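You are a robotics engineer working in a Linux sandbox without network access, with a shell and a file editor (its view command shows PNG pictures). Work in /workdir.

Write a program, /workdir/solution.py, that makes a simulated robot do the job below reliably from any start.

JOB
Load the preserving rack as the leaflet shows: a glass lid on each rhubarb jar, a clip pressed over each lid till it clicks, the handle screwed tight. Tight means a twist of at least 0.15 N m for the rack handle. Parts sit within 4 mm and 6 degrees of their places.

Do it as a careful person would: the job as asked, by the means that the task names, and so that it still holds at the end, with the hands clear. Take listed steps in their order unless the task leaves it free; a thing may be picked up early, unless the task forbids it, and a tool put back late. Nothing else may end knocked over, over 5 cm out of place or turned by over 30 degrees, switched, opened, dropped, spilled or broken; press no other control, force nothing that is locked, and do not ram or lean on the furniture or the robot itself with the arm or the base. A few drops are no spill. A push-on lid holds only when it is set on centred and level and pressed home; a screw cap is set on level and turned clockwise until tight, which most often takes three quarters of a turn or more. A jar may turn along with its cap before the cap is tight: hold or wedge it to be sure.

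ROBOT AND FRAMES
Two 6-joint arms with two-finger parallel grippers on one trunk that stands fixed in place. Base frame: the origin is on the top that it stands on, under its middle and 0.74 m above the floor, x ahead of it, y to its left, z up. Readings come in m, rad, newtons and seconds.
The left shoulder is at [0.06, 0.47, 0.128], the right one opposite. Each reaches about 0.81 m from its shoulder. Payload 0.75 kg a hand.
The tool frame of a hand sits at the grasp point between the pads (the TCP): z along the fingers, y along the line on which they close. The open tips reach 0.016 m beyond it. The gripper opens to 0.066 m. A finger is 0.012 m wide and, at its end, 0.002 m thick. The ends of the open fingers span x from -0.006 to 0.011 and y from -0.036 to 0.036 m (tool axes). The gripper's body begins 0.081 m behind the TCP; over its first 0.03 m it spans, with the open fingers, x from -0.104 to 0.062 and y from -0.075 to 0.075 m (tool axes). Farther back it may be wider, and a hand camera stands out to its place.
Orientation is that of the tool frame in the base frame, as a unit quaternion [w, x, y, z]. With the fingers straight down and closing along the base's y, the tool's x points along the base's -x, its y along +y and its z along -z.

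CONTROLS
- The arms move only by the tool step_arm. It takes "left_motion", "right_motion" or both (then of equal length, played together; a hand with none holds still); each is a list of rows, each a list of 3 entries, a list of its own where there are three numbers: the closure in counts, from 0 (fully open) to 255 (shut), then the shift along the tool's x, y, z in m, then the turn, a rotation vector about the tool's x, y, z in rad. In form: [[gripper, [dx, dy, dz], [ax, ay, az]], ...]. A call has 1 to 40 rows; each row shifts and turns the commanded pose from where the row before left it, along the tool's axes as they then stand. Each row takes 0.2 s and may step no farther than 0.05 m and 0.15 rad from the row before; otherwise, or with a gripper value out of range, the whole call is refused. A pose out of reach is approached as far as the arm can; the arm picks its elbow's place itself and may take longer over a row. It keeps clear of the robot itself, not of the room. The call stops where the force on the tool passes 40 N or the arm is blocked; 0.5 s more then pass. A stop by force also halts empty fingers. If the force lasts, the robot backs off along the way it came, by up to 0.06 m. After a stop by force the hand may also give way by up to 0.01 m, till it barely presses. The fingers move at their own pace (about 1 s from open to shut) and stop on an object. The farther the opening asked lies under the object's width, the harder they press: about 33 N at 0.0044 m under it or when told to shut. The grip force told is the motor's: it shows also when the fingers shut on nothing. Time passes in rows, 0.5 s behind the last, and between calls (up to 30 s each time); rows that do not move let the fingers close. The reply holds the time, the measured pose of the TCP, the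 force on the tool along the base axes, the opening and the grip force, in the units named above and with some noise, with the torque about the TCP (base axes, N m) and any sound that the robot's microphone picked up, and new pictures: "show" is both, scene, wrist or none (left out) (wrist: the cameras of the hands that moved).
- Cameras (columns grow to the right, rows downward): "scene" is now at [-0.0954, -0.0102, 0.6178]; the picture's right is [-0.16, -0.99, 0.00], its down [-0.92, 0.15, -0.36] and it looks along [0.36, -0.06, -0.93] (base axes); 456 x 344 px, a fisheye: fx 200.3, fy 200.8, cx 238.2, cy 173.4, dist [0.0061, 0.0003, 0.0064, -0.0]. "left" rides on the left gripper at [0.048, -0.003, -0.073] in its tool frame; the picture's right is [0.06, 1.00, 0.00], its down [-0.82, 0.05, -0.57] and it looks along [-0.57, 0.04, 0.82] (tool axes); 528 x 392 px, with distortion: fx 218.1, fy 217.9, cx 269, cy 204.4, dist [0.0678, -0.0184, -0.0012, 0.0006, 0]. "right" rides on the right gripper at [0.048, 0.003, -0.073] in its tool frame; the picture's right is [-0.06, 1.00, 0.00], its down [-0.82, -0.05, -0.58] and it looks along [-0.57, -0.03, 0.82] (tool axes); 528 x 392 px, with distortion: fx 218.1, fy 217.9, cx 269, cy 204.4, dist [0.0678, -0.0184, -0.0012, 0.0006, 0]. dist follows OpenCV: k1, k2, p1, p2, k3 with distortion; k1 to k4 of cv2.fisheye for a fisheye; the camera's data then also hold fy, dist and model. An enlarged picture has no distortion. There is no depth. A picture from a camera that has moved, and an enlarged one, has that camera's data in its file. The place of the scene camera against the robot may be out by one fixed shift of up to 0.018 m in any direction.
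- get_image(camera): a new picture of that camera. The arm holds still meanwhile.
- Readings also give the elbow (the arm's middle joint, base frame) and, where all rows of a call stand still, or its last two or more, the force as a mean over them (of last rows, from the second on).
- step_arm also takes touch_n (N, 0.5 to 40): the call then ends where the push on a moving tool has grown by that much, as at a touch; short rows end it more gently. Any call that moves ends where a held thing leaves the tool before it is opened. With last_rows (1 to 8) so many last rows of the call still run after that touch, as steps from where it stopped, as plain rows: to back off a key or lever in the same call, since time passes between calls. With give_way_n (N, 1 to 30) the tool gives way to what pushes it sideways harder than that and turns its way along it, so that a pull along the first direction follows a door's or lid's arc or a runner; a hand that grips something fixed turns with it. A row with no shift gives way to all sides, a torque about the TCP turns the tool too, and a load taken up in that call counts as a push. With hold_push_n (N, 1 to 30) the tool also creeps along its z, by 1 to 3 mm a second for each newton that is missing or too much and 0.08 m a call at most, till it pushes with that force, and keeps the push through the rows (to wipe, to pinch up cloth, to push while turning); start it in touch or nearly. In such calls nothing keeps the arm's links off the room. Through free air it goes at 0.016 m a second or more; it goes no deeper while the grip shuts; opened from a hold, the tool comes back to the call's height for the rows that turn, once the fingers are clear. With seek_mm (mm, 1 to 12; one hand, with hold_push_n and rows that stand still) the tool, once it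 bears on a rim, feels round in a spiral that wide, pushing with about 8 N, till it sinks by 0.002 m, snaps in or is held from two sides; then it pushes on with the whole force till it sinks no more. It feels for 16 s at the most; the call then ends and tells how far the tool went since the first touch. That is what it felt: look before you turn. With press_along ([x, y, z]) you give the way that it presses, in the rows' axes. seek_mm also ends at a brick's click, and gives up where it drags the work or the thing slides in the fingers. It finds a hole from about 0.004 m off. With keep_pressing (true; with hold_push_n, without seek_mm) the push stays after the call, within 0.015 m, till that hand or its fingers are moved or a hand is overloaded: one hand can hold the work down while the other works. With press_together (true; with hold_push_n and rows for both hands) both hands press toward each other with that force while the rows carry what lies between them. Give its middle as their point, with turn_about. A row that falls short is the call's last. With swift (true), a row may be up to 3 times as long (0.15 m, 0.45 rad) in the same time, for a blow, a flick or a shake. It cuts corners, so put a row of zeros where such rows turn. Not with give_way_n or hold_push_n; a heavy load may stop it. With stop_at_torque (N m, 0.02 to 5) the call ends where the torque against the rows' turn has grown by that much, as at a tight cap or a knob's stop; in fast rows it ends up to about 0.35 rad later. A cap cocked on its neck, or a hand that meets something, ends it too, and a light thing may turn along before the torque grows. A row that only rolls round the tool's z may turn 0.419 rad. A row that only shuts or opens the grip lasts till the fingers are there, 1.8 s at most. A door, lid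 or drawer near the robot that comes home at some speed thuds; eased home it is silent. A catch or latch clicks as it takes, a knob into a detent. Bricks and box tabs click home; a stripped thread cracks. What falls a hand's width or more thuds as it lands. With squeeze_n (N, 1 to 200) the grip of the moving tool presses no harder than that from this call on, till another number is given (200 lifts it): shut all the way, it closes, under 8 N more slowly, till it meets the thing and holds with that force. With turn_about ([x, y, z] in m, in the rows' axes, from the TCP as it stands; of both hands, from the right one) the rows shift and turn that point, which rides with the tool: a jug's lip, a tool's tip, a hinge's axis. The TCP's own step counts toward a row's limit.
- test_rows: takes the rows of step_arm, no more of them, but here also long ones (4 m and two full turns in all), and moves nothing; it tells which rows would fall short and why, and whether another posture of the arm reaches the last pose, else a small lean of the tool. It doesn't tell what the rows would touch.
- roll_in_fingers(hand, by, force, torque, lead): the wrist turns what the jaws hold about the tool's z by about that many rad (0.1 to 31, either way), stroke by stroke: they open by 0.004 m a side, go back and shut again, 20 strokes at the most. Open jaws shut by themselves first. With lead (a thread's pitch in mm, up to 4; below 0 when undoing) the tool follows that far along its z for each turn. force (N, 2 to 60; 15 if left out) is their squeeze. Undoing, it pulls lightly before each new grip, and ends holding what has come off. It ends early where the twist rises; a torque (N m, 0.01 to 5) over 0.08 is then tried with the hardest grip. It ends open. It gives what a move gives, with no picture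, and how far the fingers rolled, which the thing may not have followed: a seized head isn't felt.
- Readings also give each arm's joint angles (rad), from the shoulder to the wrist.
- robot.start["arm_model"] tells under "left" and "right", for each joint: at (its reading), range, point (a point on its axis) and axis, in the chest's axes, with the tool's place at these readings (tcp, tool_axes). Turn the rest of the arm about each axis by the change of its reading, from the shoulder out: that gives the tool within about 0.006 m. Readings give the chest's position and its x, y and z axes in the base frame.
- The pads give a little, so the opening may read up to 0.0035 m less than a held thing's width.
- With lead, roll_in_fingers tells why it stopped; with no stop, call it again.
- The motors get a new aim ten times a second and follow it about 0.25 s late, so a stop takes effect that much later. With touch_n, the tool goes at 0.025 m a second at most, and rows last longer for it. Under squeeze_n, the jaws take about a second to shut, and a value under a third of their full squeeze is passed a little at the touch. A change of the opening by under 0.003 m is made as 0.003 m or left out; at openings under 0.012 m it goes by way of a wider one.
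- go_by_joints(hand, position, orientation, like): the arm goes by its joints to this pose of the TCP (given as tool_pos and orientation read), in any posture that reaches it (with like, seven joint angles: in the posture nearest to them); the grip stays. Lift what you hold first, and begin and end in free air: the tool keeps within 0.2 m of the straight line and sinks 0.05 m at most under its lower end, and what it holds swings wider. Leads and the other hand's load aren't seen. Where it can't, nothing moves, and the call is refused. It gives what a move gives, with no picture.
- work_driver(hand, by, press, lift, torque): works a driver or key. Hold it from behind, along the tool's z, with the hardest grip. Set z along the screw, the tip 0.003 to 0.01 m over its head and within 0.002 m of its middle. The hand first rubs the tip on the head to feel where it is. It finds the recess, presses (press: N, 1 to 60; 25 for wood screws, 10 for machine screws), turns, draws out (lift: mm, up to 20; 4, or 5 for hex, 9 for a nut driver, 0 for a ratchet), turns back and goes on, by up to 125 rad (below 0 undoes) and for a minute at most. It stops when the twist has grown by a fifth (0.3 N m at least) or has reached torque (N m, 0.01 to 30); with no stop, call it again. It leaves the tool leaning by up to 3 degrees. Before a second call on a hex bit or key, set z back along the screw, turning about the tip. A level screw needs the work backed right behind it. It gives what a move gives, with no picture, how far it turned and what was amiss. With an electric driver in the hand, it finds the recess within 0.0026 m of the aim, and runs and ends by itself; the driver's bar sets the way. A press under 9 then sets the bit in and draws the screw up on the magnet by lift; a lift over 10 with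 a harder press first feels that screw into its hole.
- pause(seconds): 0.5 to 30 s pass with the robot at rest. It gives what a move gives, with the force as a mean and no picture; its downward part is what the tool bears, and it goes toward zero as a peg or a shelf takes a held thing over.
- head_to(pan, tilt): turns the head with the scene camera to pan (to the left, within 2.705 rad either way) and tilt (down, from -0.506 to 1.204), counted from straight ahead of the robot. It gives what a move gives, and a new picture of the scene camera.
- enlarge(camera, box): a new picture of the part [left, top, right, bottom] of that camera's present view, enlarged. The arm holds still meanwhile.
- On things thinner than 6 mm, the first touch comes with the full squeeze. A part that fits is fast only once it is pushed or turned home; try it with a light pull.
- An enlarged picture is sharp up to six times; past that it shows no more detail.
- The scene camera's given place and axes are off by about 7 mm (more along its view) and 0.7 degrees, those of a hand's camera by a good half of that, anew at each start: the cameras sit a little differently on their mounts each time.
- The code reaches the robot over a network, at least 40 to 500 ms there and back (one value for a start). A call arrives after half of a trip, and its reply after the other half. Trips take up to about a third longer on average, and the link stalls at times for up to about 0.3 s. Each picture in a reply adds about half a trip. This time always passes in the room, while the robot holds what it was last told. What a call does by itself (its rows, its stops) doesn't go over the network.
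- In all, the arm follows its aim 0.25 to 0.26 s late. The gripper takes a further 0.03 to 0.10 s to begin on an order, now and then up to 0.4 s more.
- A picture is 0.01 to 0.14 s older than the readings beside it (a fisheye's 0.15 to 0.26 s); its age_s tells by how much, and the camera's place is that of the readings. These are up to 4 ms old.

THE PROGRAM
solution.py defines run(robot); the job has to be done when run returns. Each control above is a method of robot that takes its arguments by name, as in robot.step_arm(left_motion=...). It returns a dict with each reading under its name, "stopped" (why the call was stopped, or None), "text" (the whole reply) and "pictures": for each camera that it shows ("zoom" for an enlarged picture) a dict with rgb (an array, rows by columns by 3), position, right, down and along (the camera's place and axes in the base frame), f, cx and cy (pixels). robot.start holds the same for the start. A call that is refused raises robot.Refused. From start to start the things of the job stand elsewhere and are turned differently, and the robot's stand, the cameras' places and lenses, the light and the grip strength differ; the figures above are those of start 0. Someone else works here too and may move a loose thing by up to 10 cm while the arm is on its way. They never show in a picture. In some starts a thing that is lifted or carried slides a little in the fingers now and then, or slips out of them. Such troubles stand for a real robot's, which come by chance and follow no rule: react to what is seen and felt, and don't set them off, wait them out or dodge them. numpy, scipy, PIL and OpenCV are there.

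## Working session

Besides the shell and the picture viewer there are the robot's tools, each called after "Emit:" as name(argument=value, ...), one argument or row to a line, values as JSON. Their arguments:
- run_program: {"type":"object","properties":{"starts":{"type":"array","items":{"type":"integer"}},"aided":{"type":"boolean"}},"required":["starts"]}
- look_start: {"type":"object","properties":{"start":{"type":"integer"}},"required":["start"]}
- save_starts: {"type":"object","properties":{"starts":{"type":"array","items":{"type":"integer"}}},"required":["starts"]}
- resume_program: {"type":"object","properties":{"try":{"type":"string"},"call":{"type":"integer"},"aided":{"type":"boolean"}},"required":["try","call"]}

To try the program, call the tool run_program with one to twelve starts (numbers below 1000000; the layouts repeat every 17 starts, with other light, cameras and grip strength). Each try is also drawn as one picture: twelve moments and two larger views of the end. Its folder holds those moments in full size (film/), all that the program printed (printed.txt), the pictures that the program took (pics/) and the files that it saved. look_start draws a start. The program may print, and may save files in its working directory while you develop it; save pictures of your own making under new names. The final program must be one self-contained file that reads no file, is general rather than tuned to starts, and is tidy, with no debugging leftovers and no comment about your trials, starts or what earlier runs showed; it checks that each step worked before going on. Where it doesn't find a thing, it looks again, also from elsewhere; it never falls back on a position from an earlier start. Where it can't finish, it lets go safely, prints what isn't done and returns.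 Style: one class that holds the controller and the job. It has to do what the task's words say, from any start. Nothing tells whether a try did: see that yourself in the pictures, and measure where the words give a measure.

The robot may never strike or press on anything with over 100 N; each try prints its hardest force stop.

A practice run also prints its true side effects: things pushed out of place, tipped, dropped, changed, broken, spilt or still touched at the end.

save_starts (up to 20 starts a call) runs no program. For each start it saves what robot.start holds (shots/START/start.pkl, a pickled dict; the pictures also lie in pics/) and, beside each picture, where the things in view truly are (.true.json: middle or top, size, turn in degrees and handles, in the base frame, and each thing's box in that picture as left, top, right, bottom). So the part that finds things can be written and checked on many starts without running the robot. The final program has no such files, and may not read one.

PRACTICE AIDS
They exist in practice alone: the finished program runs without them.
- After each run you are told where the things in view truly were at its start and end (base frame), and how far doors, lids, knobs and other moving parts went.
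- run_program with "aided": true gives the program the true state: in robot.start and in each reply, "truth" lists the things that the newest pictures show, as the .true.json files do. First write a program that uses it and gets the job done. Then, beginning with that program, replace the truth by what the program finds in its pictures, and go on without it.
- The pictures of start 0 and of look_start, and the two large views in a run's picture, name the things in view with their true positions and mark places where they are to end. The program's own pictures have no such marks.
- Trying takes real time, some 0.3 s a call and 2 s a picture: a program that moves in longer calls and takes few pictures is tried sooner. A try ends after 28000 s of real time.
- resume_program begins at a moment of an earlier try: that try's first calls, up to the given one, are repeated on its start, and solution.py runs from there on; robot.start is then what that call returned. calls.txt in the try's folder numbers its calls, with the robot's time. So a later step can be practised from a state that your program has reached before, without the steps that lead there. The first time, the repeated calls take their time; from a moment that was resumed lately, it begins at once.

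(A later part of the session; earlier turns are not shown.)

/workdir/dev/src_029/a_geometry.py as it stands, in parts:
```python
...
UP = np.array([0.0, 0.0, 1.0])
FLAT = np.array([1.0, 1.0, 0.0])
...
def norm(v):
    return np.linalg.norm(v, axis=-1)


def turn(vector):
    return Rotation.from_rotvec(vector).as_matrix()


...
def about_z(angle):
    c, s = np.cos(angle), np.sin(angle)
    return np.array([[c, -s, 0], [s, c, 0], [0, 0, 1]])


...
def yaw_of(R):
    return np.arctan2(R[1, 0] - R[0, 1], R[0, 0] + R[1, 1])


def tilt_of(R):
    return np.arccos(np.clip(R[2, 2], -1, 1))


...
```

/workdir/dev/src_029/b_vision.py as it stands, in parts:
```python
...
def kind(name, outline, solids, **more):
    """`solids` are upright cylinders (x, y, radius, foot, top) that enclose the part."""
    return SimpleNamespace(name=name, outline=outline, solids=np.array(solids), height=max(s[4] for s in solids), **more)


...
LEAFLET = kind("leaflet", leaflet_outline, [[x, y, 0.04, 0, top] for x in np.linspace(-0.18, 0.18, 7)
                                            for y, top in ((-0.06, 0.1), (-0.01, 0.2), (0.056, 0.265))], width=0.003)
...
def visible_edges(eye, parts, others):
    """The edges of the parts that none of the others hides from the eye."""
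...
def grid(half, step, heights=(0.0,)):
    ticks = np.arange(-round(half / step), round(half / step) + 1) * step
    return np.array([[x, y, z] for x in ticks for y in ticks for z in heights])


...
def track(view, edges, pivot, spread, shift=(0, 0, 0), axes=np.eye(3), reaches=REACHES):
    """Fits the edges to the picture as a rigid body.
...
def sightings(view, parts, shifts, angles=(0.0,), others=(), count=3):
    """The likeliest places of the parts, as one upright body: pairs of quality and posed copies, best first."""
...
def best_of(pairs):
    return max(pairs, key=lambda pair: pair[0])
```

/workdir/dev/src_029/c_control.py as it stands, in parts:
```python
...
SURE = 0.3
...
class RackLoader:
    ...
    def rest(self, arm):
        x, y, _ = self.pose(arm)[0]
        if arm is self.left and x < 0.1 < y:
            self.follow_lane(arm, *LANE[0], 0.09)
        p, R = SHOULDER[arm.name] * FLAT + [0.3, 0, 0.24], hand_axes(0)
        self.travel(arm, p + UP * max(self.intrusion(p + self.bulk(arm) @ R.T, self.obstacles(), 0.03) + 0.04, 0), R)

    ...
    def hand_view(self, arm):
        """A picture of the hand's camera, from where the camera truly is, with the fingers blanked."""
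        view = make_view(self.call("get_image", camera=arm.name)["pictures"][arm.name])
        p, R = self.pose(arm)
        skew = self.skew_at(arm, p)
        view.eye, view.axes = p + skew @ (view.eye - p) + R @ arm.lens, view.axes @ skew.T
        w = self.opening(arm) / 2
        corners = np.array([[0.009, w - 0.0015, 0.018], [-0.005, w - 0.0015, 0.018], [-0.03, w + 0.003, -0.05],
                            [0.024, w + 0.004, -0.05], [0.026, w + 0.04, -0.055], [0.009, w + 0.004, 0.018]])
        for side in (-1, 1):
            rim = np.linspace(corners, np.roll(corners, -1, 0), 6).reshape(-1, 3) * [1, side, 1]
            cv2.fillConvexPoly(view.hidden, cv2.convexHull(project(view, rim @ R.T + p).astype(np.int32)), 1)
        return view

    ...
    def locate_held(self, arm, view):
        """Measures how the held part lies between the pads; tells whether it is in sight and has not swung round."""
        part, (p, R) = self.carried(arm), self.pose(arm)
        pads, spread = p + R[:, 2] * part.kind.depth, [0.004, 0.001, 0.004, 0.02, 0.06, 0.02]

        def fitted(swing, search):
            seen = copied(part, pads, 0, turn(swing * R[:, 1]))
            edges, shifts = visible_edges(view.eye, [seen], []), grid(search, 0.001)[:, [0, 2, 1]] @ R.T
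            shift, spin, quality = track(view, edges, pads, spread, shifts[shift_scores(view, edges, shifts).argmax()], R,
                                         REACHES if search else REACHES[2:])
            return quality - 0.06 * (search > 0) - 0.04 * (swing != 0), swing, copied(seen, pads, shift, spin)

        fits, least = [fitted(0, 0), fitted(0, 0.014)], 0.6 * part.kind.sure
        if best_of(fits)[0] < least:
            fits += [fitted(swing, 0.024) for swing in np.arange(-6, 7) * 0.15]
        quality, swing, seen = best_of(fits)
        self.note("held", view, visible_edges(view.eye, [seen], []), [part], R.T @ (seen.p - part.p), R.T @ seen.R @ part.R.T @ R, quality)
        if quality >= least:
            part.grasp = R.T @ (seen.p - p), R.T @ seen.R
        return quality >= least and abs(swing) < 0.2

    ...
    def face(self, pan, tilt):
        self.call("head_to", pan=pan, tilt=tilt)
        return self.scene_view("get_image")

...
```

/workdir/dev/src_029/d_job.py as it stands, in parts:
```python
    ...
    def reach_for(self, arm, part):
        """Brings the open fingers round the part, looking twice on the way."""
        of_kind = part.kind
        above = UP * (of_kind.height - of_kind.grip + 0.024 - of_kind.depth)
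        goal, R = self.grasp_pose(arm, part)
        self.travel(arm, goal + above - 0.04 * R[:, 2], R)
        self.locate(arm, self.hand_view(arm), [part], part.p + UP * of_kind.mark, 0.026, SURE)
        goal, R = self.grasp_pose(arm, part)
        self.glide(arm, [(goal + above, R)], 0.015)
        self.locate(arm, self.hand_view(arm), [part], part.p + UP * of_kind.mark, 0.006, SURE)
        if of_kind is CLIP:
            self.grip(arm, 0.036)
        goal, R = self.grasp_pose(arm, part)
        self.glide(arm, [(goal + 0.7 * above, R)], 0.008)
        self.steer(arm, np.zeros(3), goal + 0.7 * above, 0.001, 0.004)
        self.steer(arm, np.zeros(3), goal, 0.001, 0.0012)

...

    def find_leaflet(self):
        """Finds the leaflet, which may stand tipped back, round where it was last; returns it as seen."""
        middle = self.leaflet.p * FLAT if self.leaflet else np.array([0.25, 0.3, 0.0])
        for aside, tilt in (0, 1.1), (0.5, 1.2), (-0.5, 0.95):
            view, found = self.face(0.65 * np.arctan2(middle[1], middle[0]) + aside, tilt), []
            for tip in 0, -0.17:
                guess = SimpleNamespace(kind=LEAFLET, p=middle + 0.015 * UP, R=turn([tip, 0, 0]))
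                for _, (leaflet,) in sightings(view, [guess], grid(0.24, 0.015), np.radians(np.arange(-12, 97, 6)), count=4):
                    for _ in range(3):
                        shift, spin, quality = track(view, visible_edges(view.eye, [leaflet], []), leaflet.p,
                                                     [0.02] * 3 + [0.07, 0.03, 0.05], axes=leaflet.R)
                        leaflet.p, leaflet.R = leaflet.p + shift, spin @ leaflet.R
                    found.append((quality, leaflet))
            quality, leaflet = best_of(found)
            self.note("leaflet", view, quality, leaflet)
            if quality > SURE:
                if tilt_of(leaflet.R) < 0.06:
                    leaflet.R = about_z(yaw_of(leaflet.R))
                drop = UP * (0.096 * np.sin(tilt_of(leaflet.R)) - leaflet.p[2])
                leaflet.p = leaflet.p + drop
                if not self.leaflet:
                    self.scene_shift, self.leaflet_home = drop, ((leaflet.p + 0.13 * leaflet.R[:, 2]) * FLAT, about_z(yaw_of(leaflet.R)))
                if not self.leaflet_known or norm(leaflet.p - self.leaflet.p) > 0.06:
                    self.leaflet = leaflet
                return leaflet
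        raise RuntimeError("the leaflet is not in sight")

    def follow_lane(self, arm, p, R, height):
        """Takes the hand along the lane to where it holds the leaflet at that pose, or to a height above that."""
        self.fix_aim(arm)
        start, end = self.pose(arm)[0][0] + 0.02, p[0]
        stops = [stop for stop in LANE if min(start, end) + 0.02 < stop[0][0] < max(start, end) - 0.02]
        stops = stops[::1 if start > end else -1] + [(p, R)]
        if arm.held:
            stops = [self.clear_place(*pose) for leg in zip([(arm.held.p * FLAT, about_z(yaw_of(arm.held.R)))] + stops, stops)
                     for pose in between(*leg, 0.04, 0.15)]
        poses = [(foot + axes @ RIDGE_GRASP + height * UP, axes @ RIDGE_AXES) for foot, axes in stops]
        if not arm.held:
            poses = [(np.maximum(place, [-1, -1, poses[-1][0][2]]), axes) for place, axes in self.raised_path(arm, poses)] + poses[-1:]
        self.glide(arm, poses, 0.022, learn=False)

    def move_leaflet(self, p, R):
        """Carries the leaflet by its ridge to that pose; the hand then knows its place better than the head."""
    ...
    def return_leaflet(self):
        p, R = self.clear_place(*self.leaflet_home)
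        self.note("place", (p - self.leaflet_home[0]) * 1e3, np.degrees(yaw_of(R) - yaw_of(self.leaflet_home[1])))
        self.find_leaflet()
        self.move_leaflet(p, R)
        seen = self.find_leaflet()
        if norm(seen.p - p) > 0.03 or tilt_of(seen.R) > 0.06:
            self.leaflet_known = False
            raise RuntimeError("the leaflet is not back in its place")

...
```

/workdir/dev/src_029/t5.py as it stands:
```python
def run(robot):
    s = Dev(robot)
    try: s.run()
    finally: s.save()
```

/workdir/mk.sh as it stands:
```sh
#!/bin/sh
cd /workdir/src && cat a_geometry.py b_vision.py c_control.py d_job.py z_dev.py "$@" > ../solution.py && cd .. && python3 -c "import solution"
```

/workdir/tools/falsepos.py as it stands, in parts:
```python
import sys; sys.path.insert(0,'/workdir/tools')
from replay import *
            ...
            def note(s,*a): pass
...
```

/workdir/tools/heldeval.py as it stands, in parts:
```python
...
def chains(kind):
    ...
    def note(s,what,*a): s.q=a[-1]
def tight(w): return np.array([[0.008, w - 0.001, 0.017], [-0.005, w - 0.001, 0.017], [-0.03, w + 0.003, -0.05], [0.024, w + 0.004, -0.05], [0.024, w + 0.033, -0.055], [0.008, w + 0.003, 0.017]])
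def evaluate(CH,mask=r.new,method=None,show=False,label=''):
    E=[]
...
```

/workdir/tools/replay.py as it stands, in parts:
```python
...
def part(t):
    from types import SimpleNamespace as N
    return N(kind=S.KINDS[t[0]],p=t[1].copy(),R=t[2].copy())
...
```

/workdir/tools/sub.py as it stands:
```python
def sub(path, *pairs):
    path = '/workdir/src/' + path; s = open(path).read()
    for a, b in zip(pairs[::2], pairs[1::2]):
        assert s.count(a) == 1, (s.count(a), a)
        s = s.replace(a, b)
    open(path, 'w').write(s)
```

```bash
cd /workdir/src && cat > /tmp/e.py <<'E'
import sys,re; sys.path.insert(0,'/workdir/tools')
from sub import sub
s=open('d_job.py').read()
a=s.index('    def find_leaflet(self):'); b=s.index('    def follow_lane(')
s=s[:a]+'''    def find_leaflet(self):
        """Finds the leaflet round where it was last; returns it as seen."""
        middle, found = self.leaflet.p if self.leaflet else np.array([0.25, 0.3, 0.0]), []
        for aside, tilt in (0, 1.1), (0.5, 1.2), (-0.5, 0.95):
            view = self.face(0.65 * np.arctan2(middle[1], middle[0]) + aside, tilt)
            rough = spot_leaflet(view, middle, grid(0.24, 0.015), np.radians(np.arange(-12, 97, 6)))
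            found += [rough, spot_leaflet(view, rough[1].p, grid(0.09, 0.006, (-0.012, 0, 0.012)),
                                          yaw_of(rough[1].R) + np.radians(np.arange(-4, 5, 2)))]
            quality, leaflet = best_of(found)
            self.note("leaflet", view, quality, leaflet)
            if quality > 0.4:
                break
        if quality < SURE:
            raise RuntimeError("the leaflet is not in sight")
        if tilt_of(leaflet.R) < 0.06:
            leaflet.R = about_z(yaw_of(leaflet.R))
        drop = UP * (0.096 * np.sin(tilt_of(leaflet.R)) - leaflet.p[2])
        leaflet.p = leaflet.p + drop
        if not self.leaflet:
            self.scene_shift = drop
            self.leaflet_home = (leaflet.p + 0.13 * leaflet.R[:, 2]) * FLAT, about_z(yaw_of(leaflet.R))
        if not self.leaflet_known or norm(leaflet.p - self.leaflet.p) > 0.06:
            self.leaflet = leaflet
        return leaflet

'''+s[b:]
open('d_job.py','w').write(s)
open('b_vision.py','a').write('''

def spot_leaflet(view, middle, shifts, angles):
    """The likeliest pose of the leaflet, which may stand tipped back, with its quality."""
    found = []
    for tip in 0, -0.17:
        guess = SimpleNamespace(kind=LEAFLET, p=middle * FLAT + 0.015 * UP, R=turn([tip, 0, 0]))
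        for _, (leaflet,) in sightings(view, [guess], shifts, angles, count=4):
            for _ in range(3):
                shift, spin, quality = track(view, visible_edges(view.eye, [leaflet], []), leaflet.p,
                                             [0.02] * 3 + [0.07, 0.03, 0.05], axes=leaflet.R)
                leaflet.p, leaflet.R = leaflet.p + shift, spin @ leaflet.R
            found.append((quality, leaflet))
    return best_of(found)
''')
sub('d_job.py','''        self.move_leaflet(p, R)
        seen =''','''        self.move_leaflet(p, R)
        self.rest(self.left)
        seen =''',
'part.p + UP * of_kind.mark, 0.026, SURE)','part.p + UP * of_kind.mark, 0.026, 0.8 * of_kind.sure)',
'part.p + UP * of_kind.mark, 0.006, SURE)','part.p + UP * of_kind.mark, 0.006, 0.8 * of_kind.sure)')
sub('c_control.py','''[[0.009, w - 0.0015, 0.018], [-0.005, w - 0.0015, 0.018], [-0.03, w + 0.003, -0.05],
                            [0.024, w + 0.004, -0.05], [0.026, w + 0.04, -0.055], [0.009, w + 0.004, 0.018]]''','''[[0.008, w - 0.001, 0.017], [-0.005, w - 0.001, 0.017], [-0.03, w + 0.003, -0.05],
                            [0.024, w + 0.004, -0.05], [0.024, w + 0.033, -0.055], [0.008, w + 0.003, 0.017]]''',
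'[0.004, 0.001, 0.004, 0.02, 0.06, 0.02]','[0.003, 0.001, 0.003, 0.02, 0.06, 0.02]')
E
python3 /tmp/e.py; cd ..; ./mk.sh t5.py; grep -h "locate \(jar\|lid\|clip\|handle\)" runs/02[4-9]*/notes.txt | awk '{for(i=1;i<=NF;i++) if($i=="q") print $3, int($(i+1)*20)/20}' | sort | uniq -c | awk '{printf "%s %s:%s; ",$2,$3,$1}'; cat tools/falsepos.py | head -30
```

```text
clip 0.1:2; clip 0.15:1; clip 0.2:1; clip 0.35:2; clip 0.4:4; clip 0.45:47; clip 0.5:186; clip 0.55:270; clip 0.6:51; clip 0.65:5; handle 0.1:1; handle 0.25:3; handle 0.3:25; handle 0.35:29; handle 0.4:24; handle 0.45:1; jar 0:4; jar 0.05:2; jar 0.2:1; jar 0.35:21; jar 0.4:124; jar 0.45:175; jar 0.5:120; jar 0.55:39; jar 0.6:1; lid 0.05:1; lid 0.2:1; lid 0.5:8; lid 0.55:66; lid 0.6:253; lid 0.65:67; import sys; sys.path.insert(0,'/workdir/tools')
from replay import *
from types import SimpleNamespace as N
np.set_printoptions(precision=2, suppress=True, linewidth=220)
out={}
for run in ('023_start34','023_start37','023_start38','023_start39','023_start40'):
    for f in fits(run):
        if f[1]!='locate' or f[4][0][0]!='rack' or opening(run,f[0])<.06: continue
        v=view(run,f); w=.033; mask(v,*f[9],w,new(w)); body=[part(t) for t in f[4]]; allp=[part(t) for t in f[5]]; rack=body[0]
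        class C(S.RackLoader):
            def __init__(s): pass
            def parts(s): return allp
            def note(s,*a): pass
        c=C()
        for pt in list(S.CUPS)+[np.zeros(3)]:
            m=rack.p+rack.R@pt+f[6]*S.FLAT; n=sum(S.norm((p.p-m)[:2])<.02 for p in allp if p.kind.name!='rack')
            k=[S.JAR,S.LID,S.CLIP,None,None][n] if pt.any() else (S.HANDLE if n==0 and len(body)>11 else None)
            if k is None or S.norm((m-f[9][0])[:2])>.075: continue
            P=S.new_part(k,m*S.FLAT+S.UP*(rack.p[2]+k.seat+.0015),S.yaw_of(rack.R)); r=c.fit(v,[P],P.p+S.UP*k.mark,.01,.06); out.setdefault(k.name,[]).append(r[2]); r[2]>.27 and print(run,f[0],k.name,r[0]*1e3,r[2])
for k,q in out.items(): print(k,len(q),np.sort(q)[::-1][:14])
```

```bash
cd /workdir/src && cat > /tmp/e.py <<'E'
import sys,re; sys.path.insert(0,'/workdir/tools')
from sub import sub
sub('d_job.py','0.026, 0.8 * of_kind.sure)','0.026, sure)','0.006, 0.8 * of_kind.sure)','0.006, sure)',
'''        of_kind = part.kind
        above =''','''        of_kind, sure = part.kind, min(part.kind.sure, SURE)
        above =''')
E
python3 /tmp/e.py; cd ..; ./mk.sh t5.py; sed -i 's/^def new(w): .*/def new(w): return np.array([[0.008, w - 0.001, 0.017], [-0.005, w - 0.001, 0.017], [-0.03, w + 0.003, -0.05], [0.024, w + 0.004, -0.05], [0.024, w + 0.033, -0.055], [0.008, w + 0.003, 0.017]])/' tools/replay.py
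(python3 tools/fake.py 3 | cut -c1-200) & python3 - <<'E'
import sys; sys.path.insert(0,'/workdir/tools')
from heldeval import *
np.set_printoptions(precision=2,suppress=True)
evaluate(chains('clip'),show=True)
E
python3 tools/held2.py; wait; awk '$1>=266 && $1<=300' runs/029_start117/notes.txt | grep -v glide | cut -c1-130 | head -8;  python3 tools/tr.py 029_start117 266 285 "glass lid" | tail -4
```

```text
029_start121 335 [ 2.1 -2.9 -3.1] 0.35
 92 mean [ 0.65 -0.43  0.23  0.41] sd [0.76 0.92 7.12 0.05] >3mm 1 max 3.5 minq 0.30
024_start43 462 clip was 0.32 True [-3.1 -0.1  2.6] [ 0.2  0.2 -0.6] 0.25 0.1s
024_start54 539 clip was 0.31 True [-1.   0.1  0. ] [ 0.  -0.1 -0.2] 0.34 0.1s
025_start50 537 clip was 0.24 True [-1.6  1.   0.6] [-0.3 -1.  -0.1] 0.28 0.1s
025_start72 146 jar was 0.15 False [-41.8  -0.5   5.4] [  0.5 -36.9   0.1] 0.31 4.0s
025_start72 148 jar was 0.11 False [-41.3  -0.6   5.8] [  0.5 -36.3   0.1] 0.30 2.9s
025_start72 156 jar was 0.10 False [-38.7  -0.5   6.6] [  0.6 -33.5   0.1] 0.32 3.1s
20
At 724 s: the handle does not go home.
At 809 s: the handle does not go home.
At 895 s: the handle does not go home.
At 980 s: the handle does not go home.
Not done: setting the handle on, screwing the handle tight.
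time 1062.4000000000715 33 rows out of reach [(67, 'left', array([ 0.2, -0.1,  0.1]), array([-1.2,  0.8,  0.6,  0. ,  1.7,  0. ])), (68, 'left', array([ 0.2, -0.1,  0.1]), array([-1.2,  0.8,  0.7,  0.
267 grip lid 0.0547 15.0
269 held lid shift [-0.9  0.4 -1. ] turn [-0.5 -0.2  0.1] q 0.59 skew [-1.7  0.1 -0. ]
270 STOPPED stopped in row 9 (left hand): the held thing left the tool; the commanded pose is now the measured one
288   found lid 0.61 [675.5 252.    8.4]
288   found clip 0.59 [774.1 294.3   7.4]
288   found clip 0.55 [694.5 386.3   8.3]
288   found clip 0.54 [734.4 340.3   7.8]
288   found lid 0.54 [564.5 212.5   7.6]
266 glass lid (0.339, 0.14, 0.085) 11.0 0
266 glass lid (0.413, 0.088, 0.085) 11.0 0
268 glass lid (0.619, 0.192, 0.032) 40.0 0
270 glass lid (0.569, 0.218, 0.018) 40.0 0
```

Emit:
run_program(
  starts=[71,74,75,77,80,84,85,89,90,98,112,134],
  aided=true,
)

```text
start 71: the program ran to its end; ended at 1049 s after 653 calls; force stops 5, the hardest at 41 N; side effects: none; picture: runs/030_start71/film.png
truly, at the start (base frame, m): preserving rack middle [0.374, 0.111, 0.014], turned 60.0 degrees; rhubarb jar middle [0.159, -0.107, 0.047], turned 48.0 degrees; glass lid middle [0.582, 0.156, 0.018], turned 39.0 degrees; rhubarb jar middle [0.249, -0.06, 0.047], turned 16.0 degrees; glass lid middle [0.647, 0.222, 0.018], turned 39.0 degrees; rhubarb jar middle [0.207, -0.214, 0.047], turned 61.0 degrees; glass lid middle [0.522, 0.23, 0.018], turned 39.0 degrees; rhubarb jar middle [0.302, -0.157, 0.047], turned 28.0 degrees; glass lid middle [0.587, 0.296, 0.018], turned 39.0 degrees; spring clip middle [0.746, 0.263, 0.029], turned 43.0 degrees; spring clip middle [0.707, 0.311, 0.029], turned 34.0 degrees; spring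 clip middle [0.668, 0.36, 0.029], turned 41.0 degrees; spring clip middle [0.629, 0.408, 0.029], turned 36.0 degrees; rack handle middle [0.052, -0.129, 0.08], turned 36.0 degrees; preserving rack leaflet middle [0.257, 0.342, 0.133], turned 37.0 degrees; jar board middle [0.186, -0.143, 0.025], turned 36.0 degrees
truly, at the end (base frame, m): preserving rack middle [0.375, 0.111, 0.014], turned 60.0 degrees; rhubarb jar middle [0.358, 0.173, 0.045], turned 54.0 degrees; glass lid middle [0.358, 0.174, 0.085], turned 22.0 degrees; rhubarb jar middle [0.476, 0.188, 0.035], turned 128.0 degrees; glass lid middle [0.508, 0.214, 0.04], turned 125.0 degrees; rhubarb jar middle [0.391, 0.049, 0.045], turned 86.0 degrees; glass lid middle [0.314, 0.095, 0.085], turned 8.0 degrees; rhubarb jar middle [0.313, 0.095, 0.045], turned 44.0 degrees; glass lid middle [0.392, 0.049, 0.085], turned 8.0 degrees; spring clip middle [0.51, 0.216, 0.042], turned 131.0 degrees; spring clip middle [0.358, 0.173, 0.088], turned 58.0 degrees; spring clip middle [0.391, 0.049, 0.088], turned 58.0 degrees; spring clip middle [0.313, 0.095, 0.088], turned 58.0 degrees; rack handle middle [0.052, -0.129, 0.08], turned 36.0 degrees; preserving rack leaflet middle [0.251, 0.353, 0.133], turned 40.0 degrees; citrus press lever middle [0.631, 0.786, 0.386], turned to 80.0 degrees (shut 80.0, open 0.0)
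truly, parts that move: citrus press lever turns from 80 (shut) to 0 (open) degrees: 80 at the start, 80 to 80 on the way, 80 at the end
At 158 s: the jar is not where it was.
At 920 s: the clip does not go home.
At 926 s: stopped in row 17 (left hand): the force on the tool passed its limit at 41 N (the readings are from after the stop); the commanded pose is now the measured one.
At 931 s: stopped in row 12 (left hand): the force on the tool passed its limit at 40 N (the readings are from after the stop); the commanded pose is now the measured one.
At 936 s: stopped in row 10 (left hand): the force on the tool passed its limit at 40 N (the readings are from after the stop); the commanded pose is now the measured one.
At 942 s: stopped in row 11 (left hand): the force on the tool passed its limit at 40 N (the readings are from after the stop); the commanded pose is now the measured one.
At 948 s: stopped in row 12 (left hand): the force on the tool passed its limit at 40 N (the readings are from after the stop); the commanded pose is now the measured one.
At 953 s: the left hand does not get there.
Not done: clip 4, setting the handle on, screwing the handle tight.

start 74: the simulator could not run this start; take another

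start 75: the simulator could not run this start; take another

start 77: the program ran to its end; ended at 1542 s after 822 calls; force stops 0; side effects: none; picture: runs/030_start77/film.png
truly, at the start (base frame, m): preserving rack middle [0.329, 0.122, 0.014], turned 47.0 degrees; rhubarb jar middle [0.165, -0.109, 0.047], turned 50.0 degrees; glass lid middle [0.586, 0.14, 0.018], turned 44.0 degrees; rhubarb jar middle [0.254, -0.06, 0.047], turned 18.0 degrees; glass lid middle [0.645, 0.212, 0.018], turned 44.0 degrees; rhubarb jar middle [0.216, -0.215, 0.047], turned 63.0 degrees; glass lid middle [0.52, 0.209, 0.018], turned 44.0 degrees; rhubarb jar middle [0.309, -0.156, 0.047], turned 30.0 degrees; glass lid middle [0.579, 0.28, 0.018], turned 44.0 degrees; spring clip middle [0.74, 0.261, 0.029], turned 48.0 degrees; spring clip middle [0.697, 0.306, 0.029], turned 39.0 degrees; spring clip middle [0.654, 0.351, 0.029], turned 46.0 degrees; spring clip middle [0.611, 0.395, 0.029], turned 41.0 degrees; rack handle middle [0.059, -0.135, 0.08], turned 38.0 degrees; preserving rack leaflet middle [0.216, 0.298, 0.136], turned 58.0 degrees; jar board middle [0.193, -0.145, 0.025], turned 38.0 degrees
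truly, at the end (base frame, m): preserving rack middle [0.33, 0.122, 0.014], turned 47.0 degrees; rhubarb jar middle [0.394, 0.125, 0.045], turned 31.0 degrees; glass lid middle [0.328, 0.186, 0.085], turned 33.0 degrees; rhubarb jar middle [0.327, 0.185, 0.045], turned 36.0 degrees; glass lid middle [0.393, 0.125, 0.085], turned 27.0 degrees; rhubarb jar middle [0.333, 0.058, 0.045], turned 70.0 degrees; glass lid middle [0.266, 0.12, 0.085], turned 11.0 degrees; rhubarb jar middle [0.267, 0.12, 0.045], turned 43.0 degrees; glass lid middle [0.334, 0.059, 0.085], turned 3.0 degrees; spring clip middle [0.394, 0.125, 0.088], turned 46.0 degrees; spring clip middle [0.327, 0.185, 0.088], turned 46.0 degrees; spring clip middle [0.333, 0.058, 0.088], turned 47.0 degrees; spring clip middle [0.267, 0.12, 0.088], turned 46.0 degrees; rack handle middle [0.33, 0.122, 0.086], turned 96.0 degrees; preserving rack leaflet middle [0.21, 0.297, 0.133], turned 55.0 degrees; lid board middle [0.599, 0.271, 0.005], turned 44.0 degrees
At 174 s: the jar is not where it was.
At 239 s: the left hand is held up.
The rack is loaded and its handle is tight.

start 80: the program ran to its end; ended at 1396 s after 766 calls; force stops 0; side effects: none; picture: runs/030_start80/film.png
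truly, at the start (base frame, m): preserving rack middle [0.359, 0.105, 0.014], turned 48.0 degrees; rhubarb jar middle [0.172, -0.12, 0.047], turned 55.0 degrees; glass lid middle [0.609, 0.127, 0.018], turned 47.0 degrees; rhubarb jar middle [0.256, -0.064, 0.047], turned 23.0 degrees; glass lid middle [0.665, 0.201, 0.018], turned 47.0 degrees; rhubarb jar middle [0.232, -0.222, 0.047], turned 68.0 degrees; glass lid middle [0.54, 0.192, 0.018], turned 47.0 degrees; rhubarb jar middle [0.32, -0.155, 0.047], turned 35.0 degrees; glass lid middle [0.595, 0.266, 0.018], turned 47.0 degrees; spring clip middle [0.757, 0.255, 0.029], turned 51.0 degrees; spring clip middle [0.712, 0.298, 0.029], turned 42.0 degrees; spring clip middle [0.667, 0.34, 0.029], turned 49.0 degrees; spring clip middle [0.622, 0.383, 0.029], turned 44.0 degrees; rack handle middle [0.068, -0.155, 0.08], turned 43.0 degrees; preserving rack leaflet middle [0.191, 0.243, 0.133], turned 42.0 degrees; jar board middle [0.203, -0.153, 0.025], turned 43.0 degrees
truly, at the end (base frame, m): preserving rack middle [0.36, 0.105, 0.014], turned 48.0 degrees; rhubarb jar middle [0.424, 0.108, 0.045], turned 86.0 degrees; glass lid middle [0.358, 0.168, 0.085], turned 34.0 degrees; rhubarb jar middle [0.357, 0.169, 0.045], turned 50.0 degrees; glass lid middle [0.424, 0.107, 0.085], turned 17.0 degrees; rhubarb jar middle [0.364, 0.042, 0.045], turned 86.0 degrees; glass lid middle [0.297, 0.102, 0.085], turned 20.0 degrees; rhubarb jar middle [0.297, 0.102, 0.045], turned 57.0 degrees; glass lid middle [0.364, 0.041, 0.085], turned 14.0 degrees; spring clip middle [0.424, 0.108, 0.088], turned 47.0 degrees; spring clip middle [0.357, 0.169, 0.088], turned 47.0 degrees; spring clip middle [0.364,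 0.042, 0.088], turned 45.0 degrees; spring clip middle [0.297, 0.102, 0.088], turned 47.0 degrees; rack handle middle [0.36, 0.105, 0.086], turned 99.0 degrees; preserving rack leaflet middle [0.183, 0.247, 0.133], turned 45.0 degrees; citrus press lever middle [0.631, 0.786, 0.386], turned to 80.0 degrees (shut 80.0, open 0.0)
truly, parts that move: citrus press lever turns from 80 (shut) to 0 (open) degrees: 80 at the start, 80 to 80 on the way, 80 at the end
The rack is loaded and its handle is tight.

start 84: the simulator could not run this start; take another

start 85: the simulator could not run this start; take another

start 89: the program ran to its end; ended at 1226 s after 776 calls; force stops 0; side effects: none; picture: runs/030_start89/film.png
truly, at the start (base frame, m): preserving rack middle [0.379, 0.111, 0.014], turned 29.0 degrees; rhubarb jar middle [0.159, -0.11, 0.047], turned 57.0 degrees; glass lid middle [0.594, 0.152, 0.018], turned 39.0 degrees; rhubarb jar middle [0.24, -0.049, 0.047], turned 25.0 degrees; glass lid middle [0.658, 0.218, 0.018], turned 39.0 degrees; rhubarb jar middle [0.223, -0.209, 0.047], turned 70.0 degrees; glass lid middle [0.533, 0.226, 0.018], turned 39.0 degrees; rhubarb jar middle [0.308, -0.138, 0.047], turned 37.0 degrees; glass lid middle [0.598, 0.292, 0.018], turned 39.0 degrees; spring clip middle [0.757, 0.26, 0.029], turned 43.0 degrees; spring clip middle [0.718, 0.308, 0.029], turned 34.0 degrees; spring clip middle [0.678, 0.356, 0.029], turned 41.0 degrees; spring clip middle [0.639, 0.404, 0.029], turned 36.0 degrees; rack handle middle [0.057, -0.148, 0.08], turned 45.0 degrees; preserving rack leaflet middle [0.183, 0.263, 0.133], turned 43.0 degrees; lid board middle [0.617, 0.281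, 0.005], turned 39.0 degrees
truly, at the end (base frame, m): preserving rack middle [0.38, 0.111, 0.014], turned 29.0 degrees; rhubarb jar middle [0.442, 0.093, 0.045], turned 90.0 degrees; glass lid middle [0.399, 0.173, 0.085], turned 28.0 degrees; rhubarb jar middle [0.398, 0.173, 0.045], turned 56.0 degrees; glass lid middle [0.442, 0.093, 0.085], turned 19.0 degrees; rhubarb jar middle [0.363, 0.051, 0.045], turned 102.0 degrees; glass lid middle [0.321, 0.128, 0.085], turned 7.0 degrees; rhubarb jar middle [0.32, 0.129, 0.045], turned 69.0 degrees; glass lid middle [0.364, 0.052, 0.085], turned 1.0 degrees; spring clip middle [0.442, 0.093, 0.088], turned -150.0 degrees; spring clip middle [0.398, 0.173, 0.088], turned 29.0 degrees; spring clip middle [0.32, 0.129, 0.088], turned 28.0 degrees; spring clip middle [0.363, 0.051, 0.088], turned 29.0 degrees; rack handle middle [0.38, 0.111, 0.086], turned 80.0 degrees; preserving rack leaflet middle [0.182, 0.267, 0.133], turned 41.0 degrees; lid board middle [0.617, 0.281, 0.005], turned 39.0 degrees
At 856 s: the left hand does not get there.
The rack is loaded and its handle is tight.

start 90: the program ran to its end; ended at 312 s after 116 calls; force stops 0; side effects: none; picture: runs/030_start90/film.png
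truly, at the start (base frame, m): preserving rack middle [0.338, 0.11, 0.014], turned 37.0 degrees; rhubarb jar middle [0.159, -0.11, 0.047], turned 57.0 degrees; glass lid middle [0.612, 0.134, 0.018], turned 47.0 degrees; rhubarb jar middle [0.24, -0.049, 0.047], turned 25.0 degrees; glass lid middle [0.668, 0.208, 0.018], turned 47.0 degrees; rhubarb jar middle [0.223, -0.209, 0.047], turned 70.0 degrees; glass lid middle [0.543, 0.199, 0.018], turned 47.0 degrees; rhubarb jar middle [0.308, -0.138, 0.047], turned 37.0 degrees; glass lid middle [0.598, 0.273, 0.018], turned 47.0 degrees; spring clip middle [0.76, 0.263, 0.029], turned 51.0 degrees; spring clip middle [0.714, 0.306, 0.029], turned 42.0 degrees; spring clip middle [0.669, 0.348, 0.029], turned 49.0 degrees; spring clip middle [0.623, 0.39, 0.029], turned 44.0 degrees; rack handle middle [0.057, -0.148, 0.08], turned 45.0 degrees; preserving rack leaflet middle [0.274, 0.355, 0.133], turned 47.0 degrees; lid board middle [0.618, 0.265, 0.005], turned 47.0 degrees
truly, at the end (base frame, m): preserving rack middle [0.338, 0.11, 0.014], turned 37.0 degrees; rhubarb jar middle [0.159, -0.11, 0.047], turned 57.0 degrees; glass lid middle [0.612, 0.134, 0.018], turned 47.0 degrees; rhubarb jar middle [0.24, -0.049, 0.047], turned 25.0 degrees; glass lid middle [0.668, 0.208, 0.018], turned 47.0 degrees; rhubarb jar middle [0.223, -0.209, 0.047], turned 70.0 degrees; glass lid middle [0.543, 0.199, 0.018], turned 47.0 degrees; rhubarb jar middle [0.308, -0.138, 0.047], turned 37.0 degrees; glass lid middle [0.598, 0.273, 0.018], turned 47.0 degrees; spring clip middle [0.76, 0.263, 0.029], turned 51.0 degrees; spring clip middle [0.714, 0.306, 0.029], turned 42.0 degrees; spring clip middle [0.669, 0.348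, 0.029], turned 49.0 degrees; spring clip middle [0.623, 0.39, 0.029], turned 44.0 degrees; rack handle middle [0.057, -0.148, 0.08], turned 45.0 degrees; preserving rack leaflet middle [0.27, 0.372, 0.133], turned 50.0 degrees; citrus press lever middle [0.631, 0.786, 0.386], turned to 80.0 degrees (shut 80.0, open 0.0)
truly, parts that move: citrus press lever turns from 80 (shut) to 0 (open) degrees: 80 at the start, 80 to 80 on the way, 80 at the end
At 100 s: the rack is not where it was.
At 145 s: the rack is not where it was.
At 192 s: the rack is not where it was.
At 235 s: the rack is not where it was.
Not done: jar 1, jar 2, jar 3, jar 4, lid 1, lid 2, lid 3, lid 4, clip 1, clip 2, clip 3, clip 4, setting the handle on, screwing the handle tight.

start 98: the program ran to its end; ended at 1179 s after 799 calls; force stops 0; side effects: none; picture: runs/030_start98/film.png
truly, at the start (base frame, m): preserving rack middle [0.345, 0.104, 0.014], turned 36.0 degrees; rhubarb jar middle [0.158, -0.107, 0.047], turned 60.0 degrees; glass lid middle [0.582, 0.166, 0.018], turned 45.0 degrees; rhubarb jar middle [0.236, -0.042, 0.047], turned 28.0 degrees; glass lid middle [0.64, 0.238, 0.018], turned 45.0 degrees; rhubarb jar middle [0.227, -0.202, 0.047], turned 73.0 degrees; glass lid middle [0.515, 0.233, 0.018], turned 45.0 degrees; rhubarb jar middle [0.308, -0.126, 0.047], turned 40.0 degrees; glass lid middle [0.572, 0.305, 0.018], turned 45.0 degrees; spring clip middle [0.734, 0.29, 0.029], turned 49.0 degrees; spring clip middle [0.69, 0.334, 0.029], turned 40.0 degrees; spring clip middle [0.646, 0.377, 0.029], turned 47.0 degrees; spring clip middle [0.602, 0.421, 0.029], turned 42.0 degrees; rack handle middle [0.058, -0.151, 0.08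], turned 48.0 degrees; preserving rack leaflet middle [0.141, 0.244, 0.133], turned 38.0 degrees; lid board middle [0.592, 0.297, 0.005], turned 45.0 degrees
truly, at the end (base frame, m): preserving rack middle [0.345, 0.103, 0.014], turned 36.0 degrees; rhubarb jar middle [0.409, 0.093, 0.045], turned 91.0 degrees; glass lid middle [0.357, 0.165, 0.085], turned 26.0 degrees; rhubarb jar middle [0.356, 0.166, 0.045], turned 58.0 degrees; glass lid middle [0.41, 0.092, 0.085], turned 15.0 degrees; rhubarb jar middle [0.336, 0.041, 0.045], turned 87.0 degrees; glass lid middle [0.284, 0.112, 0.085], turned 15.0 degrees; rhubarb jar middle [0.283, 0.113, 0.045], turned 60.0 degrees; glass lid middle [0.337, 0.042, 0.085], turned 17.0 degrees; spring clip middle [0.409, 0.093, 0.088], turned 37.0 degrees; spring clip middle [0.356, 0.166, 0.088], turned 36.0 degrees; spring clip middle [0.283, 0.113, 0.088], turned 37.0 degrees; spring clip middle [0.336, 0.041, 0.088], turned 37.0 degrees; rack handle middle [0.345, 0.103, 0.086], turned 83.0 degrees; preserving rack leaflet middle [0.142, 0.249, 0.133], turned 47.0 degrees; lid board middle [0.592, 0.297, 0.005], turned 45.0 degrees
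truly, parts that move: citrus press lever turns from 80 (shut) to 0 (open) degrees: 80 at the start, 80 to 80 on the way, 80 at the end
At 376 s: the lid is not where it was.
The rack is loaded and its handle is tight.

start 112: the program ran to its end; ended at 1035 s after 603 calls; force stops 1, the hardest at 40 N; side effects: rack clip0 is still touched; picture: runs/030_start112/film.png
truly, at the start (base frame, m): preserving rack middle [0.363, 0.127, 0.014], turned 30.0 degrees; rhubarb jar middle [0.162, -0.117, 0.047], turned 54.0 degrees; glass lid middle [0.605, 0.162, 0.018], turned 44.0 degrees; rhubarb jar middle [0.246, -0.061, 0.047], turned 22.0 degrees; glass lid middle [0.664, 0.234, 0.018], turned 44.0 degrees; rhubarb jar middle [0.22, -0.219, 0.047], turned 67.0 degrees; glass lid middle [0.538, 0.23, 0.018], turned 44.0 degrees; rhubarb jar middle [0.308, -0.153, 0.047], turned 34.0 degrees; glass lid middle [0.597, 0.301, 0.018], turned 44.0 degrees; spring clip middle [0.758, 0.284, 0.029], turned 48.0 degrees; spring clip middle [0.715, 0.329, 0.029], turned 39.0 degrees; spring clip middle [0.671, 0.373, 0.029], turned 46.0 degrees; spring clip middle [0.628, 0.417, 0.029], turned 41.0 degrees; rack handle middle [0.057, -0.151, 0.08], turned 42.0 degrees; preserving rack leaflet middle [0.269, 0.338, 0.133], turned 43.0 degrees; lid board middle [0.617, 0.293, 0.005], turned 44.0 degrees
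truly, at the end (base frame, m): preserving rack middle [0.364, 0.127, 0.014], turned 30.0 degrees; rhubarb jar middle [0.16, -0.095, 0.047], turned 64.0 degrees; glass lid middle [0.38, 0.188, 0.085], turned 34.0 degrees; rhubarb jar middle [0.38, 0.188, 0.045], turned 52.0 degrees; glass lid middle [0.16, -0.096, 0.087], turned 0.0 degrees; rhubarb jar middle [0.348, 0.066, 0.045], turned 95.0 degrees; glass lid middle [0.303, 0.143, 0.085], turned 15.0 degrees; rhubarb jar middle [0.303, 0.143, 0.045], turned 66.0 degrees; glass lid middle [0.348, 0.066, 0.085], turned 2.0 degrees; spring clip middle [0.16, -0.095, 0.09], turned 8.0 degrees; spring clip middle [0.38, 0.188, 0.088], turned 31.0 degrees; spring clip middle [0.303, 0.143, 0.088], turned 32.0 degrees; spring clip middle [0.348, 0.066, 0.088], turned 30.0 degrees; rack handle middle [0.057, -0.151, 0.08], turned 42.0 degrees; jar board middle [0.192, -0.151, 0.025], turned 42.0 degrees; yellow t-shirt middle [-0.204, -0.175, 0.032], its own corners (two of the hem, then the upper outer ends) [[-0.152, -0.116, 0.001], [-0.196, -0.173, 0.001], [-0.309, -0.14, 0.001], [-0.111, -0.19, 0.001]], the middle of its top edge [-0.279, -0.218, 0.005], 21% lying open
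At 937 s: the clip does not go home.
At 943 s: the left hand does not get there.
At 948 s: stopped in row 8 (left hand): the force on the tool passed its limit at 40 N (the readings are from after the stop); the commanded pose is now the measured one.
At 954 s: the left hand does not get there.
At 958 s: the left hand does not get there.
At 963 s: the left hand does not get there.
At 968 s: the left hand does not get there.
At 973 s: the left hand does not get there.
At 1000 s: the fingers missed the leaflet.
At 1007 s: the left hand does not get there.
At 1010 s: the left hand does not get there.
At 1013 s: the left hand does not get there.
At 1016 s: the left hand does not get there.
At 1025 s: the left hand does not get there.
At 1030 s: the left hand does not get there.
At 1035 s: the left hand does not get there.
Not done: clip 4, setting the handle on, screwing the handle tight, putting the leaflet back.

start 134: the program ran to its end; ended at 1070 s after 789 calls; force stops 0; side effects: none; picture: runs/030_start134/film.png
truly, at the start (base frame, m): preserving rack middle [0.401, 0.15, 0.014], turned 55.0 degrees; rhubarb jar middle [0.204, -0.083, 0.047], turned 45.0 degrees; glass lid middle [0.619, 0.192, 0.018], turned 40.0 degrees; rhubarb jar middle [0.296, -0.041, 0.047], turned 13.0 degrees; glass lid middle [0.683, 0.259, 0.018], turned 40.0 degrees; rhubarb jar middle [0.245, -0.193, 0.047], turned 58.0 degrees; glass lid middle [0.558, 0.265, 0.018], turned 40.0 degrees; rhubarb jar middle [0.343, -0.141, 0.047], turned 25.0 degrees; glass lid middle [0.622, 0.331, 0.018], turned 40.0 degrees; spring clip middle [0.781, 0.302, 0.029], turned 44.0 degrees; spring clip middle [0.741, 0.349, 0.029], turned 35.0 degrees; spring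 clip middle [0.701, 0.397, 0.029], turned 42.0 degrees; spring clip middle [0.662, 0.444, 0.029], turned 37.0 degrees; rack handle middle [0.095, -0.099, 0.08], turned 33.0 degrees; preserving rack leaflet middle [0.153, 0.251, 0.133], turned 47.0 degrees; jar board middle [0.228, -0.12, 0.025], turned 33.0 degrees
truly, at the end (base frame, m): preserving rack middle [0.4, 0.15, 0.014], turned 54.0 degrees; rhubarb jar middle [0.463, 0.159, 0.045], turned 88.0 degrees; glass lid middle [0.392, 0.214, 0.085], turned 29.0 degrees; rhubarb jar middle [0.391, 0.213, 0.045], turned 39.0 degrees; glass lid middle [0.462, 0.158, 0.085], turned 19.0 degrees; rhubarb jar middle [0.41, 0.087, 0.045], turned 83.0 degrees; glass lid middle [0.339, 0.141, 0.085], turned 8.0 degrees; rhubarb jar middle [0.338, 0.141, 0.045], turned 53.0 degrees; glass lid middle [0.41, 0.087, 0.085], turned 3.0 degrees; spring clip middle [0.463, 0.159, 0.088], turned 54.0 degrees; spring clip middle [0.391, 0.213, 0.088], turned 53.0 degrees; spring clip middle [0.41, 0.087, 0.088], turned 52.0 degrees; spring clip middle [0.338, 0.141, 0.088], turned 53.0 degrees; rack handle middle [0.4, 0.15, 0.086], turned 82.0 degrees; preserving rack leaflet middle [0.151, 0.252, 0.133], turned 52.0 degrees; lid board middle [0.641, 0.321, 0.005], turned 40.0 degrees
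The rack is loaded and its handle is tight.
```

```bash
cd /workdir; cp -r src dev/src_030; for r in 030_start71 030_start112; do echo == $r; awk '/DONE clip 3/{f=1} f' runs/$r/notes.txt | grep -vE "glide|locate rack" | grep -E "TEXT|pressed|lowered|over|TROUBLE|grip|held" | cut -c1-120 | head -42 | tail -34; done
```

```text
== 030_start71
498 grip clip 0.0187 52.0
500 held clip shift [-1.1  0.1 -1.3] turn [-0.1 -2.4  0.5] q 0.55 skew [ 4.2 -0.4 -0. ]
502 held clip shift [ 0.3 -0.3  0.2] turn [ 0.2  0.  -0.2] q 0.49 skew [ 4.2 -0.4 -0. ]
509 lowered 5.5
524 grip clip 0.0187 0.0
526 held clip shift [-2.7 -0.5  0.8] turn [ 0.2 -1.6  0. ] q 0.34 skew [ 4.4 -0.6 -0. ]
528 held clip shift [-0.8  0.2  0.4] turn [ 0.  -0.7 -0.1] q 0.35 skew [ 4.4 -0.6 -0. ]
530 held clip shift [-0.9  0.   0.5] turn [ 0.1 -1.   0.1] q 0.40 skew [ 5.  -0.9  0. ]
532 over clip [ 0.2  0.6 30.1] tilt 0.3
539 lowered 2.2
540 pressed 14 False
541 pressed 22 False
542 pressed 30 False
543 TEXT heard: snap
546 held clip shift [-1.3 -0.5 -0.5] turn [ 0.2 -0.4  0.1] q 0.44 skew [ 5.3 -1.1  0. ]
553 held clip shift [-0.2 -0.1  0.4] turn [-0.  -0.4  0.1] q 0.45 skew [ 5.3 -1.1  0. ]
555 over clip [ 0.   0.4 32.1] tilt 0.5
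559 lowered 16.1
562 held clip shift [ 0.5  0.  -0.1] turn [0.  0.8 0. ] q 0.45 skew [ 5.3 -1.1  0. ]
569 held clip shift [ 0.  -0.3 -0.4] turn [ 0.1  0.3 -0. ] q 0.45 skew [ 5.3 -1.1  0. ]
571 over clip [-0.6  0.3 31.6] tilt 0.4
574 lowered 16.9
577 held clip shift [ 0.5 -0.   0.2] turn [0.  0.5 0.1] q 0.46 skew [ 5.3 -1.   0. ]
585 held clip shift [0.4 0.2 0.4] turn [-0.   0.5 -0.1] q 0.45 skew [ 5.3 -1.1  0. ]
592 over clip [-1.2 -0.2 29.9] tilt 0.2
595 lowered 16.5
596 TROUBLE the clip does not go home ['load', 'put']
617 held clip shift [-11.    0.1   1.8] turn [  0.1 -27.1  -0.4] q 0.21 skew [ 5.3 -1.   0. ]
619 held clip shift [-1.2  0.2 -1.2] turn [-0.  -2.6  0.1] q 0.40 skew [ 5.3 -1.   0. ]
625 lowered 4.8
636 grip leaflet 0.0027 30.0
645 lowered 5.2
== 030_start112
485 lowered -3.6
498 grip clip 0.0187 1.0
500 held clip shift [-0.8  0.6  1.2] turn [-0.3 -1.2 -0.1] q 0.33 skew [-0.4  1.8  0. ]
502 held clip shift [-0.5 -0.   0.8] turn [-0.  -0.7 -0.1] q 0.30 skew [-0.4  1.8  0. ]
504 held clip shift [-0.8 -0.2  0.1] turn [-0.  -0.4  0.1] q 0.31 skew [-1.2  1.6  0. ]
505 over clip [-0.2 -0.  29.7] tilt 0.2
512 lowered 2.2
513 pressed 14 False
514 pressed 22 False
515 pressed 30 False
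519 held clip shift [ 0.4 -0.2 -1.6] turn [-0.1  1.1  0.5] q 0.31 skew [-1.6  1.5 -0. ]
521 held clip shift [ 0.6 -0.1 -0.4] turn [-0.   0.3  0.2] q 0.35 skew [-1.6  1.3 -0. ]
522 over clip [ 0.6 -0.1 32.7] tilt 0.1
529 lowered 2.2
530 pressed 14 False
531 pressed 22 False
532 pressed 30 False
533 TEXT heard: snap
536 held clip shift [-1.1 -0.2  0. ] turn [ 0.  -1.4  0.3] q 0.36 skew [-1.7  1.3 -0. ]
541 held clip shift [-0.6 -0.6  0.7] turn [ 0.2 -0.7  0. ] q 0.34 skew [-1.6  1.4 -0. ]
542 over clip [-0.7 -0.4 30.7] tilt 0.3
545 lowered 18.1
548 held clip shift [-0.1 -0.1  0.3] turn [ 0.   0.4 -0.1] q 0.35 skew [-1.6  1.4 -0. ]
550 held clip shift [0.4 0.2 0.4] turn [-0.1  0.5  0. ] q 0.35 skew [-1.6  1.4 -0. ]
551 over clip [ 0.8  0.5 30.3] tilt 0.3
554 lowered 18.3
555 TROUBLE the clip does not go home ['load', 'put']
582 grip leaflet 0.0187 30.0
582 TROUBLE the fingers missed the leaflet ['return_leaflet', 'move_leaflet', 'shut_on']
584 TEXT left hand out of reach, approached as far as the arm can: row 20 (row 20: the arm would meet the robot's body; 
586 TEXT left hand out of reach, approached as far as the arm can: row 1 (row 1: the arm would meet the robot's body; sh
587 TEXT left hand out of reach, approached as far as the arm can: row 2 (row 2: the arm would meet the robot's body; sh
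589 TEXT left hand out of reach, approached as far as the arm can: row 2 (row 2: the arm would meet the robot's body; sh
591 TEXT left hand out of reach, approached as far as the arm can: row 2 (row 2: the arm would meet the robot's body; sh
```

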